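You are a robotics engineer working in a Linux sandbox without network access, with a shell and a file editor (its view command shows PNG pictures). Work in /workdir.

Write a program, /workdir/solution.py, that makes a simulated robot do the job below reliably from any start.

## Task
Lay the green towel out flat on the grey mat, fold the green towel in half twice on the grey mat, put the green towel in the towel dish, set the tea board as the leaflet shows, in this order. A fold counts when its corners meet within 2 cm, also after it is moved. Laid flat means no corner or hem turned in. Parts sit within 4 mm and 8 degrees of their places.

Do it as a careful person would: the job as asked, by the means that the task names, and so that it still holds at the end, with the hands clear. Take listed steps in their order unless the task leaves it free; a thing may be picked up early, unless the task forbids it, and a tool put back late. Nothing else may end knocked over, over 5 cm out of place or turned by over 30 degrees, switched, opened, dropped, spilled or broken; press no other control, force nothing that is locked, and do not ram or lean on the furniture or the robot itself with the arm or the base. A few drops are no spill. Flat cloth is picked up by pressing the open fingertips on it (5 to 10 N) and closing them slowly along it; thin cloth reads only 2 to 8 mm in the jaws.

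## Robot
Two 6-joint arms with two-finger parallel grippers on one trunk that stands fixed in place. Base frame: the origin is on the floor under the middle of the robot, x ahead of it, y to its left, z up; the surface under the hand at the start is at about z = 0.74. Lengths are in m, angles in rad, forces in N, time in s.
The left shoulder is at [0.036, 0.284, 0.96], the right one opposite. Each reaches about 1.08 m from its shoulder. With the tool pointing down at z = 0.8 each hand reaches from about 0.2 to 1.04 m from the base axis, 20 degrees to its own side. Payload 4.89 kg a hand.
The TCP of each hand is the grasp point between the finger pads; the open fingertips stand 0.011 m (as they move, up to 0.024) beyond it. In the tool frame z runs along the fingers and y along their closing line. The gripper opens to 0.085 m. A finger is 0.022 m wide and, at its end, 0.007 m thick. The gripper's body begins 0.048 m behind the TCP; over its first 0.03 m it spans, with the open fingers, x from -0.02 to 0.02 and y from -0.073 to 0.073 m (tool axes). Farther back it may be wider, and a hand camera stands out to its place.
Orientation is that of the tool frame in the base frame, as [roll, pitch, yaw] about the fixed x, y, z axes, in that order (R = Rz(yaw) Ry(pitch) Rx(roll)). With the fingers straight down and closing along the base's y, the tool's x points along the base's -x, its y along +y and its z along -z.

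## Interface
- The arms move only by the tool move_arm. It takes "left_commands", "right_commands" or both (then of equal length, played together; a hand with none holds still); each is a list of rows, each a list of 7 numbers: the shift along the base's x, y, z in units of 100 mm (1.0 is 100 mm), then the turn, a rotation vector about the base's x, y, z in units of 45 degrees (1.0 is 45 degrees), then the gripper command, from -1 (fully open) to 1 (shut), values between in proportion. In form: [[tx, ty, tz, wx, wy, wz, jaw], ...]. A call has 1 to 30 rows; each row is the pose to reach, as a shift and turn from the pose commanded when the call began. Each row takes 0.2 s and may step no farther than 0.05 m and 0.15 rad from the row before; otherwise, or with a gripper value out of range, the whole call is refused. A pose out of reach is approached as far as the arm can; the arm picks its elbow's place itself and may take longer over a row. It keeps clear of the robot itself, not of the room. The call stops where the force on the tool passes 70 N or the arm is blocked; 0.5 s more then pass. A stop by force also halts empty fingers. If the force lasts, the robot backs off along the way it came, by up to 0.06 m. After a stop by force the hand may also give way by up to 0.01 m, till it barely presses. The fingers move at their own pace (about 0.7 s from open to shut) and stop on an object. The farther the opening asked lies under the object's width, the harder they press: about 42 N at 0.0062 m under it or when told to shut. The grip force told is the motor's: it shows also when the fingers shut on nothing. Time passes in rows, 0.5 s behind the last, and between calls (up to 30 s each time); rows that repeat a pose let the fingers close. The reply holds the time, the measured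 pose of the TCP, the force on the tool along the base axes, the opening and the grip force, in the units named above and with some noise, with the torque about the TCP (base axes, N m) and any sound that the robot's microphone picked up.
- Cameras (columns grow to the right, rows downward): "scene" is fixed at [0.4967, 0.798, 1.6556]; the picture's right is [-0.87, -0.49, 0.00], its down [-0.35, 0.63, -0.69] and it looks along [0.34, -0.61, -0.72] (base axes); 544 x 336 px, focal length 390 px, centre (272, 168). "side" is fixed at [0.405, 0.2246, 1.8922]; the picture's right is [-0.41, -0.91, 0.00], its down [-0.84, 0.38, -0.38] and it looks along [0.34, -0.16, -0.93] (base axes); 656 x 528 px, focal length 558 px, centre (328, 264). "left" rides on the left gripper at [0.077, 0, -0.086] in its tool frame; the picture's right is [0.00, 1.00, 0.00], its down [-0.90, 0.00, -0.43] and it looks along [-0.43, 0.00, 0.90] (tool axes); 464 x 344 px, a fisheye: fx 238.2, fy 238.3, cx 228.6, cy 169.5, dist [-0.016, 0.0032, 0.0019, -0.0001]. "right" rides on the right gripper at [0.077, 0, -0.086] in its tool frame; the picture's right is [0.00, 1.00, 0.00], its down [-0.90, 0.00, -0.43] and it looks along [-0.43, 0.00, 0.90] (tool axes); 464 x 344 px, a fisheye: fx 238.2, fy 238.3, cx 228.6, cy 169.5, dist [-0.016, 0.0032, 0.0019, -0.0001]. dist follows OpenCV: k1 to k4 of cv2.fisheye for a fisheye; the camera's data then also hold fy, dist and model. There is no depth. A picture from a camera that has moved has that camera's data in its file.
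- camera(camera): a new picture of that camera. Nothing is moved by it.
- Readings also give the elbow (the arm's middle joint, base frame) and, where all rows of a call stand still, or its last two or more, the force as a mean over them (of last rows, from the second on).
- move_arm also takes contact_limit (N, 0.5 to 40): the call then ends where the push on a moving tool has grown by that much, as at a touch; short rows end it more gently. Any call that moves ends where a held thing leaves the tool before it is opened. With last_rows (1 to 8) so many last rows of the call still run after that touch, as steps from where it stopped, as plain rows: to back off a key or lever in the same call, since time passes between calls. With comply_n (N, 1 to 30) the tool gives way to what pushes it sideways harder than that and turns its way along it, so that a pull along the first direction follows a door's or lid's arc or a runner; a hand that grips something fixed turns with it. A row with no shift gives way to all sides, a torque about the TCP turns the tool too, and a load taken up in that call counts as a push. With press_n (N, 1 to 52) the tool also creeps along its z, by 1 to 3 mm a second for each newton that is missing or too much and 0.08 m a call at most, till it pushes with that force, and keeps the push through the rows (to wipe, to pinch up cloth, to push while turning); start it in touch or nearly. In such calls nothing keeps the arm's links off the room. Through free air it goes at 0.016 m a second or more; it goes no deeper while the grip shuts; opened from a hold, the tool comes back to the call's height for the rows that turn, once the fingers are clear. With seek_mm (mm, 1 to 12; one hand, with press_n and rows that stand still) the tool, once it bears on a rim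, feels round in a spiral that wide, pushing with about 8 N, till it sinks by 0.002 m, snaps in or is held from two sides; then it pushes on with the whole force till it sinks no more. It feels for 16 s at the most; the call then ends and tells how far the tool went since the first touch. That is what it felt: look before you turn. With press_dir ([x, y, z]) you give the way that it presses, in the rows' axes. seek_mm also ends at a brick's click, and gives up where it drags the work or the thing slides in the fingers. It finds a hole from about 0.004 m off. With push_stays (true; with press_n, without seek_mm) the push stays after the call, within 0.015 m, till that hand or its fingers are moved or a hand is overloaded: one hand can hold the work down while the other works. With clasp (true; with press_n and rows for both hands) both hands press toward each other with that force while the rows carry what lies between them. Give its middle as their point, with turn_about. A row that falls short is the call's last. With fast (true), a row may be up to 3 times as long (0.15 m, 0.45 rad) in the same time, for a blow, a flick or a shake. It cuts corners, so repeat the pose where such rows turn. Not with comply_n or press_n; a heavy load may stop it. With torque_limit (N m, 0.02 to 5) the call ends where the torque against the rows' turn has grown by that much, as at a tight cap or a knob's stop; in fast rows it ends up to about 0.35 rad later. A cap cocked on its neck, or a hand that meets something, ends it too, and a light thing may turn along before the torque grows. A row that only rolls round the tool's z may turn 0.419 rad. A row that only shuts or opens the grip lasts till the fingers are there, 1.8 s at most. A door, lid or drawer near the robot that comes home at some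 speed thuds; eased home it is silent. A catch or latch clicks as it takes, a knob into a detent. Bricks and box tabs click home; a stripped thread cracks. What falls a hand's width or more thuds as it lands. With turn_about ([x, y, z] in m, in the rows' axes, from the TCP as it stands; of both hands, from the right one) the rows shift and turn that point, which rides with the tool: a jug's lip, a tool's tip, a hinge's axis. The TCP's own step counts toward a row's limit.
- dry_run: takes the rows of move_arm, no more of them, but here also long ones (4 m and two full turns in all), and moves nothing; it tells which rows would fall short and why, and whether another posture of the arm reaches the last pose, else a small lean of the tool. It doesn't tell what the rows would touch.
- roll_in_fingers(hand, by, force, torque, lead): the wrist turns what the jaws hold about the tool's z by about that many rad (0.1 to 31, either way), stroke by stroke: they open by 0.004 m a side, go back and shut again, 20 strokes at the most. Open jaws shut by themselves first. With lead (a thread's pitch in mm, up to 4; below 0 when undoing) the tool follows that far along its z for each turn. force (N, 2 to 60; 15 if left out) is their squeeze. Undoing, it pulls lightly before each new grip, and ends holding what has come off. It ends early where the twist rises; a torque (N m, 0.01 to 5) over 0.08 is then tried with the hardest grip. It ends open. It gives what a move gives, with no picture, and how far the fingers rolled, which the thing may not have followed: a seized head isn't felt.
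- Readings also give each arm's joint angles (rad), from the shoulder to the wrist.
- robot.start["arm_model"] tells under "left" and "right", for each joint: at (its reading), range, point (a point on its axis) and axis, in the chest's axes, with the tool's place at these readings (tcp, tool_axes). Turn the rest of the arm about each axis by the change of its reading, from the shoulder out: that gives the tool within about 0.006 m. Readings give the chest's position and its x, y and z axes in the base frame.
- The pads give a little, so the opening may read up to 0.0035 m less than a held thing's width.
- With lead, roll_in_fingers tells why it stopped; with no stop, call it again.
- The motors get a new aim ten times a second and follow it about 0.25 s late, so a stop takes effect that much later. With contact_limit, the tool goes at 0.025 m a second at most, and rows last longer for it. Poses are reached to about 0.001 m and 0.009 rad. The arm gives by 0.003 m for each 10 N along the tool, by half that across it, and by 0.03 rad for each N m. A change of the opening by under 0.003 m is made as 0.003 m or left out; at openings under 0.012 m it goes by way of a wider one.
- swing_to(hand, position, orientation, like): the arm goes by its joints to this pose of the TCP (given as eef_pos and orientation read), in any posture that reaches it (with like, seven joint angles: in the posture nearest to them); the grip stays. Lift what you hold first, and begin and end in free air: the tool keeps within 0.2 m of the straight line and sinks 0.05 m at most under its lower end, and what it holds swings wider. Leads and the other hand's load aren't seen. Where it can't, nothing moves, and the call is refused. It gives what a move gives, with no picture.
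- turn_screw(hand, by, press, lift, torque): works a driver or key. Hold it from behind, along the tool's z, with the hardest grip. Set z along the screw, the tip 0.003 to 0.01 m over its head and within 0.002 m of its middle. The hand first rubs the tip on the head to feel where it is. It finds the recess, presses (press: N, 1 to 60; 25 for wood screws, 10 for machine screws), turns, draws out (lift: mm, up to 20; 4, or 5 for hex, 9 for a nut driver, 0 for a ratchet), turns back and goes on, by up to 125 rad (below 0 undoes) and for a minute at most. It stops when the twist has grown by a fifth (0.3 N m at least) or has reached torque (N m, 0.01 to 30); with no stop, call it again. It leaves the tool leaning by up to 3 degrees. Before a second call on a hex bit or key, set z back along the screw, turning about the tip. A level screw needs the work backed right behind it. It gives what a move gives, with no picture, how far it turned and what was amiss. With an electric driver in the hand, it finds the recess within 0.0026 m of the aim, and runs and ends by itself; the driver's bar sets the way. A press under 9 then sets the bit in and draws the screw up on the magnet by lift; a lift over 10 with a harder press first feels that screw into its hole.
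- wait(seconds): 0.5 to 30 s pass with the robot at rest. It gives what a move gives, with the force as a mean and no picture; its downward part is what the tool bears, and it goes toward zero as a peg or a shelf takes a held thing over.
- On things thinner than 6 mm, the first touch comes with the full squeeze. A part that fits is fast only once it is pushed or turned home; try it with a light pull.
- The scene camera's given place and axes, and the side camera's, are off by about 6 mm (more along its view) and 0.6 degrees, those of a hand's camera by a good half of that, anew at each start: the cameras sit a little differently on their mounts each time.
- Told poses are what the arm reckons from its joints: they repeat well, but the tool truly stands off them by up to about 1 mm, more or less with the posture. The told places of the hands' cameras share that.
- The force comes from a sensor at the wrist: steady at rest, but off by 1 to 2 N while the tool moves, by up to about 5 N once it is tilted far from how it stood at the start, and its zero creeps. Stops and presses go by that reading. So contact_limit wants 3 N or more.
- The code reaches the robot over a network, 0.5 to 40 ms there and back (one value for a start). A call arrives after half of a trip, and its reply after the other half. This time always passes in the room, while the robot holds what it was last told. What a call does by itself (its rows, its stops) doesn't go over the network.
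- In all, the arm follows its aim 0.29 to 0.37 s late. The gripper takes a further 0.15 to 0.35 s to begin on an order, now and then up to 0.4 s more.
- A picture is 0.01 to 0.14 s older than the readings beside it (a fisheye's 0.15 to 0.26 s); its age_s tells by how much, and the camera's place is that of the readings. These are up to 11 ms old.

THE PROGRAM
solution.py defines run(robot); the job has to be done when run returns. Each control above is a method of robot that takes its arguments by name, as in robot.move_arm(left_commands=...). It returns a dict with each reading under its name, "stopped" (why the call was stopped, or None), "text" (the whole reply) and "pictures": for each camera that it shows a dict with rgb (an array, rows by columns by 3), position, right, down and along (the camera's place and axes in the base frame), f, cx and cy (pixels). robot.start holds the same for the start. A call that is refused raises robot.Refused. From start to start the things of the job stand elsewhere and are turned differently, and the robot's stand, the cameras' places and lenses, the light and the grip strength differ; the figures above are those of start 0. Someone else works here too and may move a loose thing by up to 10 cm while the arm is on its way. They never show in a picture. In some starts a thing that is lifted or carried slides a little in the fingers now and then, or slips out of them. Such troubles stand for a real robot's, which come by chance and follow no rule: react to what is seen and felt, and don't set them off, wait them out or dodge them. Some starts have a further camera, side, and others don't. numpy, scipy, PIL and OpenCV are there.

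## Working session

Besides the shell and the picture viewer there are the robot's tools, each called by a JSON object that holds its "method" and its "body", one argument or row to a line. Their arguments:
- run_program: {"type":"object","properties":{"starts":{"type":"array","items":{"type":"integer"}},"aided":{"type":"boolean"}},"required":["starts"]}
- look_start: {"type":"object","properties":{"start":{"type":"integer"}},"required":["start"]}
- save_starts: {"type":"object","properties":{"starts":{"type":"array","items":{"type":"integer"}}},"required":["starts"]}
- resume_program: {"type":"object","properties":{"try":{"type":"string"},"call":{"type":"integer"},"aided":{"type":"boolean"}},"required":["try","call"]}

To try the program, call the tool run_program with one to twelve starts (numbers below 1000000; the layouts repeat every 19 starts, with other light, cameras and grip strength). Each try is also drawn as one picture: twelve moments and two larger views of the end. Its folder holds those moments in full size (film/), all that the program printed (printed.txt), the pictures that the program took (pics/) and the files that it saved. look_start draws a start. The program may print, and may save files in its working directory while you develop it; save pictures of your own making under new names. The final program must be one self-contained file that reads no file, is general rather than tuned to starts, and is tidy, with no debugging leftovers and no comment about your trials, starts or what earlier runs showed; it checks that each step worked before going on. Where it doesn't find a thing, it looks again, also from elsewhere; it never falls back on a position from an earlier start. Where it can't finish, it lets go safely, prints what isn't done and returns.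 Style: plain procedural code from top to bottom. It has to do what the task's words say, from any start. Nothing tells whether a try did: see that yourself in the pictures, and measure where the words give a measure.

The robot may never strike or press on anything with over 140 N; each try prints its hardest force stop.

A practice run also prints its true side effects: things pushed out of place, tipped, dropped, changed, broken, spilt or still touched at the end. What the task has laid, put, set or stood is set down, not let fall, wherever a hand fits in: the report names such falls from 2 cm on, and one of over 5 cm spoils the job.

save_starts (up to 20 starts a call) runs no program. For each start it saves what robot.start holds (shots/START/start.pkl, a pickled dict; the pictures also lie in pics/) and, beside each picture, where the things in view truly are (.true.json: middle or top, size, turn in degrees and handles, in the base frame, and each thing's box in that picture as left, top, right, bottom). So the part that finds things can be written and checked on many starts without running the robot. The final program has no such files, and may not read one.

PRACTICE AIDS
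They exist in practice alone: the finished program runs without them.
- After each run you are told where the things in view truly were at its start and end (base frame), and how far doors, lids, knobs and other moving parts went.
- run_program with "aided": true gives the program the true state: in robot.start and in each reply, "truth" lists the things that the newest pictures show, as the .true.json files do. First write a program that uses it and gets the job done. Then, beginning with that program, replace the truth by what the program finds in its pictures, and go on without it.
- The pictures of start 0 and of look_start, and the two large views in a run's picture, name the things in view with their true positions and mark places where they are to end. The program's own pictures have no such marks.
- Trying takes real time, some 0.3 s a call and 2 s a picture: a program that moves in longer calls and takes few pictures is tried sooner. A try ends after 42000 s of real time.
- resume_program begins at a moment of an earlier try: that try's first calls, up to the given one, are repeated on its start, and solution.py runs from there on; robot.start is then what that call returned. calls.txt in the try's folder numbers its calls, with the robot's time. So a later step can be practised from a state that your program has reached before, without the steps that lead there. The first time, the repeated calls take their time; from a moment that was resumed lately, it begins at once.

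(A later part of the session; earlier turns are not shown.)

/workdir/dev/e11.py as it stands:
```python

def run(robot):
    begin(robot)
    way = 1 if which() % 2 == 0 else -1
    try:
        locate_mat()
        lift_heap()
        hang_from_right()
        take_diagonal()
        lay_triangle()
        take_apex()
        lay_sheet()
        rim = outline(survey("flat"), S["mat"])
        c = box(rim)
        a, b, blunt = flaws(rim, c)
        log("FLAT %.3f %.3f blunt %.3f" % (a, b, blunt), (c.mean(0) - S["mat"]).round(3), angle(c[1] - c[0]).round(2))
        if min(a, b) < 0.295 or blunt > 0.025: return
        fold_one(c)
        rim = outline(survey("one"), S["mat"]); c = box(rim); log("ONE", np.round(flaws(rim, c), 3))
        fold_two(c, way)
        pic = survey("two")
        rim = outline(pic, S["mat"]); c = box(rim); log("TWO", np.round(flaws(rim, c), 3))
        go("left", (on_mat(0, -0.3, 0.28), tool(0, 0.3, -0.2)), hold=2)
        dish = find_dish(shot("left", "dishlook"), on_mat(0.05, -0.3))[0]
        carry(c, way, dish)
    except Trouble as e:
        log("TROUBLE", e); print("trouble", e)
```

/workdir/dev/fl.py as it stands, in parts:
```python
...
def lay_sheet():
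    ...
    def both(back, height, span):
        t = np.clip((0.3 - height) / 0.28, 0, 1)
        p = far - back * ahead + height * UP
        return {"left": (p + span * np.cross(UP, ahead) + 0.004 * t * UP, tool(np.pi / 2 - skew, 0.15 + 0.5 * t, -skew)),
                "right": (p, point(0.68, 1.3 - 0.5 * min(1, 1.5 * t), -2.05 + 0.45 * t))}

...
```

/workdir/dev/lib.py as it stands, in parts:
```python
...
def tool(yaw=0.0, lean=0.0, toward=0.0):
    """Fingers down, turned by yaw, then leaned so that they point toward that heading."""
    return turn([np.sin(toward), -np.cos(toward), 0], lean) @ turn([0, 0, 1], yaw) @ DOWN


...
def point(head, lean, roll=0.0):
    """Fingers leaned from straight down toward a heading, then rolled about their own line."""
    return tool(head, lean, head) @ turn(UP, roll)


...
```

```bash
cd /workdir; cat dev/see.py; cat dev/dbg.py dev/stub.py dev/fake.py dev/off.py dev/sv.py mk.sh lg.sh
```

```text
def plan_view(pic, centre, half, z, res=0.001):
    """The picture laid onto the plane z: columns run along x and rows along y, from centre - half."""
    ticks = np.arange(-half, half, res)
    X, Y = np.meshgrid(centre[0] + ticks, centre[1] + ticks)
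    uv = project(pic, np.stack([X, Y, np.full_like(X, z)], -1)).astype(np.float32)
    return cv2.remap(pic["rgb"].astype(np.float32), uv[..., 0], uv[..., 1], cv2.INTER_LINEAR)


def sample(image, uv):
    """The image's values at these pixel places; zero outside it."""
    at = [uv[..., 1], uv[..., 0]]
    if image.ndim == 2:
        return ndimage.map_coordinates(image.astype(np.float32), at, order=1)
    return np.stack([sample(image[..., k], uv) for k in range(3)], -1)


def balanced(view):
    """Colours relative to the pale table top, which makes up the brightest part of a plan view."""
    light = view.sum(-1)
    low, high = np.percentile(light[light > 30], [85, 97])
    return view / np.median(view[(light >= low) & (light <= high)], 0)


def find_rectangle(mask, centre, half, res, size, yaws):
    """Middle, yaw and fit (up to 1) of the rectangle of that size that the mask fills best while it leaves its rim free."""
    reach = int((np.hypot(*size) / 2 + 0.02) / res)
    X, Y = np.meshgrid(*[np.arange(-reach, reach + 1) * res] * 2)
    best = (None, 0.0, -1.0)
    for yaw in yaws:
        out = np.maximum(abs(X * np.cos(yaw) + Y * np.sin(yaw)) - size[0] / 2, abs(Y * np.cos(yaw) - X * np.sin(yaw)) - size[1] / 2)
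        parts = ((out < 0, 0.5), ((out < 0) & (out > -0.014), 0.5), ((out >= 0) & (out < 0.014), -0.7))
        kernel = sum(part * weight / part.sum() for part, weight in parts)
        _, fit, _, at = cv2.minMaxLoc(cv2.filter2D(mask.astype(np.float32), -1, kernel, borderType=cv2.BORDER_CONSTANT))
        if fit > best[2]:
            best = (V(*(np.array(at) * res + centre[:2] - half), 0), yaw, fit)
    return best


def find_mat(pic, centre):
    r, g, b = np.moveaxis(balanced(plan_view(pic, centre, 0.55, TOP, 0.004)), -1, 0)
    grey = (g > 0.3) & (g < 0.8) & (b > 0.97 * r) & (b < 1.35 * r) & (abs(g - r) < 0.12 * g)
    middle, yaw, fit = find_rectangle(grey, centre, 0.55, 0.004, (MAT, MAT), np.arange(-0.2, 0.21, 0.04))
    log("mat", middle, yaw, fit)
    return (middle, yaw) if fit > 0.4 else None


def find_dish(pic, centre):
    r, g, b = np.moveaxis(balanced(plan_view(pic, centre, 0.3, TOP + 0.017, 0.002)), -1, 0)
    wood = (r > 1.12 * g) & (r < 2.4 * g) & (b < 1.1 * g) & (g < 0.42)
    middle, yaw, fit = find_rectangle(wood, centre, 0.3, 0.002, (DISH, DISH), np.arange(-0.78, 0.78, 0.03))
    log("dish", middle, yaw, fit)
    return (middle, yaw) if fit > 0.45 else None


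def find_board(pic, centre):
    r, g, b = np.moveaxis(balanced(plan_view(pic, centre, 0.3, TOP + 0.017, 0.002)), -1, 0)
    wood = (r > 1.1 * g) & (b < 0.78 * g) & (g > 0.35)
    middle, yaw, fit = find_rectangle(wood, centre, 0.3, 0.002, BOARD, np.arange(0, np.pi, 0.04))
    log("board", middle, yaw, fit)
    return (middle, yaw) if fit > 0.4 else None


def mat_edges(pic, middle, yaw, search):
    """Pixels on the mat's four edges, with the number of the edge that each lies on."""
    found = []
    across = np.arange(-search, search, 0.0005)
    for k in range(4):
        out = flat(yaw + k * np.pi / 2)
        points = (lifted(middle, TOP) + np.linspace(-0.19, 0.19, 40)[:, None, None] * np.cross(UP, out)
                  + (MAT / 2 + across)[:, None] * out)
        pixels = project(pic, points)
        for uv, rgb in zip(pixels, sample(pic["rgb"], pixels)):
            light = rgb.mean(1)
            dark, pale = rgb[:8].mean(0) + 1, rgb[-8:].mean(0) + 1
            ratio = dark / pale
            if 0.45 < ratio.mean() < 0.8 and np.ptp(ratio) < 0.12 and light.min() > 0.85 * dark.mean() > 30:
                i = np.argmax(ndimage.gaussian_filter1d(light, 3, order=1))
                if 8 < i < len(across) - 9:
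                    found.append((*uv[i], k))
    return np.array(found).reshape(-1, 3)


def corrected(pic, fix):
    """The picture with its camera shifted and turned on its mount."""
    right, down, along = Rot.from_rotvec(fix[3:6]).as_matrix() @ axes(pic)
    return dict(pic, position=pic["position"] + fix[:3] @ axes(pic), right=right, down=down, along=along)


def calibrate(pics, middle, yaw):
    """How a hand's camera sits on its mount and where the mat lies, from views of the mat's edges."""
    x = np.r_[np.zeros(6), middle[:2], yaw, MAT / 2]
    for search in (0.022, 0.012):
        edges = [mat_edges(corrected(pic, x), x[6:8], x[8], search) for pic in pics]

        def errors(x):
            out = [x[:3] / 0.003, x[3:6] / 0.006, [(x[9] - MAT / 2) / 0.001]]
            for pic, e in zip(pics, edges):
                points = on_plane(corrected(pic, x), e[:, :2], TOP)
                normal = np.stack([np.cos(x[8] + e[:, 2] * np.pi / 2), np.sin(x[8] + e[:, 2] * np.pi / 2)], 1)
                far = np.linalg.norm(points - pic["position"], axis=1)
                out.append((((points[:, :2] - x[6:8]) * normal).sum(1) - x[9]) / (0.002 * far))
            return np.concatenate(out)

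        x = optimize.least_squares(errors, x, loss="cauchy", x_scale=0.003).x
    log("calibrated", (x[:6] * 1000).round(1), x[6:].round(4), [len(e) for e in edges], np.median(abs(errors(x))).round(2))
    return x[:6], V(x[6], x[7], 0), x[8]


def greenness(rgb):
    r, g, b = np.moveaxis(np.asarray(rgb, np.float32), -1, 0)
    return np.minimum(g - r, g - b) / (g + r + 8)


def towel_mask(pic, centre, half, z):
    """The largest green patch of a plan view."""
    mask = greenness(cv2.GaussianBlur(plan_view(pic, centre, half, z), (0, 0), 1.2)) > 0.015
    labels, count = ndimage.label(ndimage.binary_opening(mask, np.ones((3, 3))))
    sizes = np.bincount(labels.ravel())[1:]
    return ndimage.binary_fill_holes(labels == 1 + np.argmax(sizes)) if count and sizes.max() > 4000 else None


def outline(pic, centre, z=TOP + 0.002, half=0.36):
    """The towel's outline on the table as points 1 mm apart, anticlockwise."""
    mask = towel_mask(pic, centre, half, z)
    if mask is None:
        return None
    c = cv2.findContours(mask.astype(np.uint8), cv2.RETR_EXTERNAL, cv2.CHAIN_APPROX_NONE)[0][0][:, 0].astype(float)
    if cv2.contourArea(c.astype(np.float32), True) < 0:
        c = c[::-1]
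    c = np.mean([np.roll(c, k, 0) for k in range(-2, 3)], 0)
    s = np.r_[0, np.cumsum(np.linalg.norm(np.roll(c, -1, 0) - c, axis=1))]
    c = np.stack([np.interp(np.arange(0, s[-1]), s[:-1], c[:, k], period=s[-1]) for k in (0, 1)], 1)
    return c * 0.001 + np.asarray(centre)[:2] - half


def line(points):
    """Middle and direction (from the first to the last point) of a straight line through the points."""
    m = points.mean(0)
    d = np.linalg.svd(points - m, full_matrices=False)[2][0]
    return m, d * np.sign(d @ (points[-1] - points[0]))


def meet(a, b):
    t = np.linalg.solve(np.c_[a[1], -b[1]], b[0] - a[0])
    return a[0] + a[1] * t[0]


def vertices(rim, arm=45):
    """Outward corners of an outline: place, the directions of both sides away from it, and their angle."""
    a, b = rim - np.roll(rim, 14, 0), np.roll(rim, -14, 0) - rim
    bend = np.arctan2(a[:, 0] * b[:, 1] - a[:, 1] * b[:, 0], (a * b).sum(1))
    peak = np.max([np.roll(bend, k) for k in range(-14, 15)], 0)
    out = []
    for i in np.flatnonzero((bend == peak) & (bend > 0.5)):
        before, after = (line(rim[(i + k * np.arange(8, arm)) % len(rim)]) for k in (-1, 1))
        opening = np.arccos(np.clip(before[1] @ after[1], -1, 1))
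        p = meet(before, after) if 0.3 < opening < 2.6 else rim[i]
        out.append(dict(p=lifted(p), before=lifted(before[1]), after=lifted(after[1]), angle=opening))
    return out


def box(rim):
    """Corners of the rectangle that fits an outline: near right, far right, far left, near left."""
    yaw = np.radians((cv2.minAreaRect((rim * 1000).astype(np.float32))[2] + 45) % 90 - 45)
    sides = []
    for k in range(4):
        out = flat(yaw + (k - 1) * np.pi / 2)[:2]
        depth, along = rim @ out, rim @ [-out[1], out[0]]
        near = (depth > depth.max() - 0.03) & (along > along.min() + 0.025) & (along < along.max() - 0.025)
        sides.append((out * (np.median(depth[near]) if near.any() else depth.max()), V(-out[1], out[0])))
    return np.array([lifted(meet(sides[k - 1], sides[k])) for k in range(4)])


def extremes(rim):
    """The outline's own four corners, in the order of box."""
    corners = box(rim)
    ahead = angle(corners[1] - corners[0])
    return np.array([lifted(rim[np.argmax(rim @ flat(ahead + (k - 1.5) * np.pi / 2)[:2])]) for k in range(4)])


def hanging_tip(pics, top):
    """The lowest tip of the towel that hangs from top: the lowest part of the space that is green in all views."""
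    ticks = np.arange(-0.15, 0.15, 0.004)
    grid = top + np.stack(np.meshgrid(ticks, ticks, -np.arange(0.04, 0.5, 0.004), indexing="ij"), -1)
    solid = np.ones(grid.shape[:3], bool)
    for pic in pics:
        rgb = cv2.GaussianBlur(pic["rgb"].astype(np.float32), (0, 0), 0.8)
        r, g, b = np.moveaxis(rgb / np.median((rgb + 1) / (rgb[..., 1:2] + 1), (0, 1)), -1, 0)
        green = np.minimum(2 * g - r - b, 2 * np.minimum(g - r, g - b) + 0.05 * g) > 0.05 * g + 0.25
        green = ndimage.binary_dilation(ndimage.binary_closing(green, np.ones((5, 5))), iterations=2)
        solid[solid] = sample(green, project(pic, grid[solid])) > 0.4
    labels, count = ndimage.label(solid, np.ones((3, 3, 3)))
    sizes = np.bincount(labels.ravel())[1:]
    if not count or sizes.max() < 150:
        return None
    points = grid[np.isin(labels, 1 + np.flatnonzero(sizes > 0.1 * sizes.max()))]
    low = points[np.argsort(points[:, 2])[:3]].mean(0)
    return lifted(points[(points[:, 2] < low[2] + 0.011) & (np.linalg.norm(points - low, axis=1) < 0.03)].mean(0), low[2])

import pickle as _pk, time as _time
_N = [0]
_T0 = _time.time()
def log(*a):
    with open("log.txt", "a") as f: print(*a, file=f)

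def truth(name, r=None):
    r = r or S["now"]
    return [x for x in (r.get("truth") or []) if x["name"] == name]

def shot(cam, name=""):
    r = S["robot"].camera(camera=cam)
    if cam not in r["pictures"]: return
    raw = r["pictures"][cam]
    p = corrected(raw, S["fix"].get(cam, np.zeros(6))); p["truth"] = r.get("truth"); p["tcp"] = {h: pose(h) for h in HANDS}; p["fix"] = S["fix"].get(cam); p["mat"] = S.get("mat")
    _N[0] += 1
    _pk.dump(p, open(f"k{_N[0]:03d}_{cam}_{name}.pkl", "wb"))
    t = truth("green towel", r)
    if t:
        o = S["own"] = np.array(t[0]["own_corners"])
        log("   towel", name, "open", t[0].get("lies_open"), "own", t[0].get("own_corners"), "top", t[0].get("top_z"), "spread %.3f" % np.linalg.norm(o[:, None] - o, axis=-1).max(), "k%d" % _N[0])
    return p
snap = shot

def say(tag, r=None):
    r = r or S["now"]
    extra = [l for l in r["text"].split("\n") if not l.startswith(("left_", "right_", "time_s", "chest", "stopped")) and "joints allow" not in l]
    log(tag, "t=%.1f" % r["time_s"], "wall=%.0f" % (_time.time() - _T0), (r["stopped"] or "")[:60], *[f"| {h[0]} {r[h+'_eef_pos']} F{r[h+'_wrist_force']} w={r[h+'_gripper_width']}" for h in HANDS], *extra)

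def which():
    sig = {0:0.5228,1:0.5703,2:0.6114,3:0.6881,4:0.6177,5:0.5573,6:0.5538,7:0.6676,8:0.5516,9:0.6831,10:0.5944,11:0.6646,12:0.6473,13:0.6341,14:0.5341,15:0.5735,16:0.5489,17:0.6543,18:0.5749}
    return min(sig, key=lambda k: abs(sig[k] - S["robot"].start["left_eef_pos"][0]))
import json as _j, glob as _g
_st={"k":0}
_my=truth("grey mat",_fake.start)[0]["top"][1]
def shot(cam,name=""): _st["name"]=name; return name
def snap(*a): pass
def find_mat(p,c): return V(.81,_my,0),0.0
def find_dish(p,c): return V(.885,_my-.343,0),0.0
def find_board(p,c): return V(.67,.113 if which() in (1,4) else _my-.34,0),1.6
def calibrate(p,m,y): return np.zeros(6),m,y
def towel_mask(pic,c,half,z):
    t=truth("green towel",_fake.start)[0]["centre"]; X,Y=np.meshgrid(*[np.arange(-half,half,.001)]*2)
    return np.hypot(X+c[0]-t[0],Y+c[1]-t[1])<.07
def hanging_tip(pics,top):
    _st["k"]+=1
    return top-[0,0,(.3 if top[1]<_my-.2 and top[0]>.72 else .33 if _st["k"]<4 and _st.get("twice") else .42)]
_st["twice"]=True
def outline(pic, c, **k):
    x,y=.77,_my-.01; way = 1 if which() % 2 == 0 else -1
    if pic=="triangle":
        A=V(0.60,_my-0.2); P=[A,A+0.3*flat(1.36-.78)[:2],A+.424*flat(1.36)[:2]]
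    else:
        x0,x1,y0,y1={"over":(.55,.81,y-.158,y+.158),"flat":(x-.158,x+.158,y-.158,y+.158),"one":(.63,.79,y-.158,y+.158),"two":(.63,.79,y-.079+way*.079,y+.079+way*.079)}[pic]
        P=[V(x0,y0),V(x1,y0),V(x1,y1),V(x0,y1)]
    n=len(P)
    return np.concatenate([np.linspace(P[i],P[(i+1)%n],int(np.linalg.norm(P[i]-P[(i+1)%n])*1000),endpoint=False) for i in range(n)])
def width(h): return max(0.003,S["now"][h+"_gripper_width"])
_T=Trouble
class Trouble(Exception):
    def __init__(s,*a):
        import traceback; print(a,[f.line[:60] for f in traceback.extract_stack()[2:-2]]); print(open('log.txt').read().split('\n')[-2][:300])
"""Kinematic stand-in for the robot: runs solution.py offline to catch errors in paths."""
import sys, pickle, json, glob, os, numpy as np
from scipy.spatial.transform import Rotation as Rot
def segd(a,b,c,d):
    t=np.linspace(0,1,9)[:,None]; return np.linalg.norm((a+(b-a)*t)[:,None]-(c+(d-c)*t)[None],axis=-1).min()
class Fake:
    class Refused(Exception): pass
    def __init__(s, i, g, t0=None):
        s.start = pickle.load(open(f'/workdir/shots/{i}/start.pkl','rb')); s.g=g
        th={}
        for f in glob.glob(f'/workdir/shots/{i}/pics/*.true.json'):
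            for t in json.load(open(f))['things']: th[(t['name'],str(t.get('centre',t.get('top'))))]=t
        s.start['truth']=list(th.values()); s.now=dict(s.start); s.held=None; s.gap=(9,); s.spare={'left':(9,),'right':(9,)}; s.n=0
    def caps(s,h,p,R):
        k=s.g['links'](h,p,R); b=np.array([.06,.42 if h=='left' else -.42,.96]); m=k['end']+k['across']*.134
        s.spare[h]=min(s.spare[h],(round(k['spare'],3),s.n))
        return [(b,k['elbow'],.06),(k['elbow'],k['end'],.05),(k['end'],m,.05),(m,k['wrist'],.05),(k['wrist'],p-.06*R[:,2],.045),(p-.06*R[:,2],p,.012)]
    def move_arm(s, **k):
        n=dict(s.now); s.n+=1; P={}
        N=len(k.get('left_commands') or k.get('right_commands'))
        for h in ('left','right'):
            rows=k.get(h+'_commands'); p0=np.array(n[h+'_eef_pos']); R0=Rot.from_euler('xyz',n[h+'_orientation'])
            P[h]=[(p0,R0.as_matrix())]*N
            if rows:
                a=np.array([[0]*7]+rows,float); f=3 if k.get('fast') else 1
                assert len(rows)<=30 and np.linalg.norm(np.diff(a[:,:3],axis=0),axis=1).max()<=0.5*f
                P[h]=[(p0+r[:3]*.1,(Rot.from_rotvec(r[3:6]*np.pi/4)*R0).as_matrix()) for r in a[1:]]
                n[h+'_eef_pos']=P[h][-1][0].round(4).tolist()
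                n[h+'_orientation']=Rot.from_matrix(P[h][-1][1]).as_euler('xyz').tolist()
                n[h+'_gripper_width']=max(0.0015,(1-a[-1,6])*.0425); n['time_s']=s.now['time_s']+.2*len(rows)+.5
                if a[-1,6]>.9 and s.now[h+'_gripper_width']>0.01: s.held=h
        for l,r in zip(P['left'],P['right']):
            A,B=s.caps('left',*l),s.caps('right',*r)
            s.gap=min(s.gap,min((round(segd(a[0],a[1],b[0],b[1])-a[2]-b[2],3),s.n,i,j) for i,a in enumerate(A) for j,b in enumerate(B)))
        if s.held:
            p=np.array(n[s.held+'_eef_pos'])
            for t in n['truth']:
                if t['name']=='green towel': t['own_corners']=(np.array([[0,0,-(.41 if p[2]>1.35 else .16)],[.05,0,-.15],[0,.05,-.1],[0,0,0]])+p).tolist()
        s.now=n; return n
    def camera(s, camera): return s.now
    def wait(s, seconds): return s.now
if __name__=='__main__':
    os.makedirs('/tmp/fake',exist_ok=True); os.chdir('/tmp/fake')
    for i in map(int,sys.argv[1:]):
        if os.path.exists('log.txt'): os.remove('log.txt')
        g={}; exec(compile(open('/workdir/solution.py').read(),'solution.py','exec'),g); r=Fake(i,g); g['_fake']=r
        if os.path.exists('/workdir/dev/stub.py'): exec(open('/workdir/dev/stub.py').read(),g)
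        try: g['run'](r); print(i,'ok',round(r.now['time_s']),'gap',[float(x) for x in r.gap],'spare',{h:[float(x) for x in v] for h,v in r.spare.items()})
        except Exception as e:
            import traceback; print(i,repr(e),[f.line[:70] for f in traceback.extract_tb(e.__traceback__)[1:4]]); print(open('log.txt').read().split('\n')[-2][:300])
import sys, pickle, glob, json
sys.path.insert(0,'/workdir'); sys.path.insert(0,'/workdir/dev')
from lib import *
from montage import montage
class FR: pass
def load_start(i):
    r=FR(); r.start=pickle.load(open(f'/workdir/shots/{i}/start.pkl','rb')); begin(r); return r.start
def tri(obs):
    A=np.zeros((3,3)); b=np.zeros(3)
    for pic,uv in obs:
        d=rays(pic,uv); M=np.eye(3)-np.outer(d,d); A+=M; b+=M@pic['position']
    return np.linalg.solve(A,b)
def L(f): return pickle.load(open(f,'rb'))
def bgr(p): return np.ascontiguousarray(p['rgb'][...,::-1])
def T(p,name): return [t for t in (p.get('truth') or []) if t['name']==name]
def topview(p,x0,x1,y0,y1,res=0.001,z=0.742):
    X,Y=np.meshgrid(np.arange(x1,x0,-res),np.arange(y1,y0,-res),indexing='ij')
    uv=project(p,np.stack([X,Y,np.full_like(X,z)],-1)).astype(np.float32)
    return cv2.remap(bgr(p),uv[...,0],uv[...,1],cv2.INTER_CUBIC)
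def marked(p):
    im=bgr(p).copy()
    for t in T(p,'green towel'):
        for c in t['own_corners']: cv2.circle(im,tuple(project(p,c).astype(int)),4,(0,0,255),1)
    return im
def top(p,my,res=0.001):
    q=dict(p); q['rgb']=marked(p)[...,::-1]
    return topview(q,0.56,1.08,my-0.26,my+0.26,res)
MY={i:0.37 for i in range(19)}; MY.update({6:.27,8:.27,7:.47,12:.47,9:.42,17:.42,16:.32})
log=lambda *a:print(*a)
exec(open('/workdir/dev/see.py').read())
def show(p,my,res=0.0014,half=0.28,z=0.742,cx=0.81):
    """top view (x up, y left) with outline, vertices (yellow) and true corners (red)"""
    im=topview(p,cx-half,cx+half,my-half,my+half,res,z)
    px=lambda q:(int(round((my+half-q[1])/res)),int(round((cx+half-q[0])/res)))
    try:
        rim=outline(p,(cx,my),z)
        for v in vertices(rim):
            cv2.circle(im,px(v['p']),2,(0,255,255),-1); cv2.putText(im,'%d'%np.degrees(v['angle']),px(v['p']+[.005,-.005,0]),0,0.35,(0,255,255),1)
        cv2.putText(im,'%.3f'%(cv2.contourArea(rim.astype(np.float32))/0.09),(3,im.shape[0]-6),0,0.5,(255,255,255),1)
    except Exception as e: print(e)
    for t in T(p,'green towel'):
        for c in t['own_corners']: cv2.circle(im,px(c),4,(0,0,255) if c[2]<0.752 else (255,0,255),1)
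    return im
def crop(p,size=300):
    im=marked(p); t=T(p,'green towel')
    if t:
        uv=project(p,np.array(t[0]['own_corners'])); c=(uv.min(0)+uv.max(0))/2; h=max(60,(uv.max(0)-uv.min(0)).max()*0.7); k=size/2/h
        im=cv2.warpAffine(im,np.array([[k,0,size/2-c[0]*k],[0,k,size/2-c[1]*k]]),(size,size),flags=cv2.INTER_CUBIC)
    return im
def K(run,s,name): return [L(f) for f in sorted(glob.glob(f'/workdir/runs/{run}_start{s}/k*{name}.pkl'))]
import sys,re
exec(open('/workdir/dev/off.py').read())
run,s,pat=sys.argv[1:4]; n=int(sys.argv[4]) if len(sys.argv)>4 else 4
ims=[]
for f in sorted(glob.glob(f'/workdir/runs/{run}_start{s}/k*.pkl')):
    name=f.split('/')[-1][5:-4]
    if not re.search(pat,name): continue
    p=L(f); im=bgr(p) if name.startswith(('left','right')) else crop(p,300)
    im=cv2.resize(im,(300,222),interpolation=cv2.INTER_AREA) if name.startswith(('left','right')) else im[39:261]
    cv2.putText(im,name,(3,12),0,0.45,(0,255,255),1); ims.append(im)
while len(ims)%n: ims.append(ims[0]*0)
cv2.imwrite('/workdir/v/a.png',np.vstack([np.hstack(ims[i:i+n]) for i in range(0,len(ims),n)]))
#!/bin/bash
cd /workdir; cat dev/lib.py dev/see.py dev/dbg.py "$@" > solution.py; python3 -m py_compile solution.py
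#!/bin/bash
# lg.sh run "starts" pattern : compact log lines
for s in $2; do echo "== $s"; grep -E "$3" /workdir/runs/$1_start$s/log.txt | sed -E 's/F\[[^]]*\]//g; s/ wall=[0-9]+//; s/([0-9]\.[0-9]{3})[0-9]+(,|\])/\1\2/g; s/  +/ /g; s/0\./\./g' | cut -c1-${4:-170}; done
```

```bash
cd /workdir; python3 - <<'E'
s=open('dev/fl.py').read()
s=s.replace("tool(np.pi / 2 - skew, 0.15 + 0.5 * t, -skew))","tool(np.pi / 2 - skew, 0.35 + 0.3 * t, -skew))")
s=s.replace("point(0.68, 1.3 - 0.5 * min(1, 1.5 * t), -2.05 + 0.45 * t)","point(0.68, 1.3 - 0.6 * min(1, 1.3 * t), -2.05 + 0.45 * t)")
open('dev/fl.py','w').write(s)
E
./mk.sh dev/fl.py dev/e11.py; python3 dev/fake.py 0 1 6 7 9 12 16
```

```text
0 ok 263 gap [0.031, 41.0, 4.0, 2.0] spare {'left': [0.007, 119.0], 'right': [0.006, 20.0]}
1 ok 259 gap [0.031, 41.0, 4.0, 2.0] spare {'left': [0.007, 118.0], 'right': [0.008, 9.0]}
6 ok 263 gap [0.01, 41.0, 4.0, 2.0] spare {'left': [0.004, 119.0], 'right': [0.017, 9.0]}
7 ok 258 gap [0.053, 41.0, 4.0, 2.0] spare {'left': [0.023, 119.0], 'right': [0.002, 10.0]}
9 ok 257 gap [0.042, 41.0, 4.0, 2.0] spare {'left': [0.006, 119.0], 'right': [0.006, 9.0]}
12 ok 262 gap [0.053, 41.0, 4.0, 2.0] spare {'left': [0.024, 120.0], 'right': [0.003, 10.0]}
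16 ok 264 gap [0.021, 41.0, 4.0, 2.0] spare {'left': [0.007, 119.0], 'right': [0.007, 9.0]}
```

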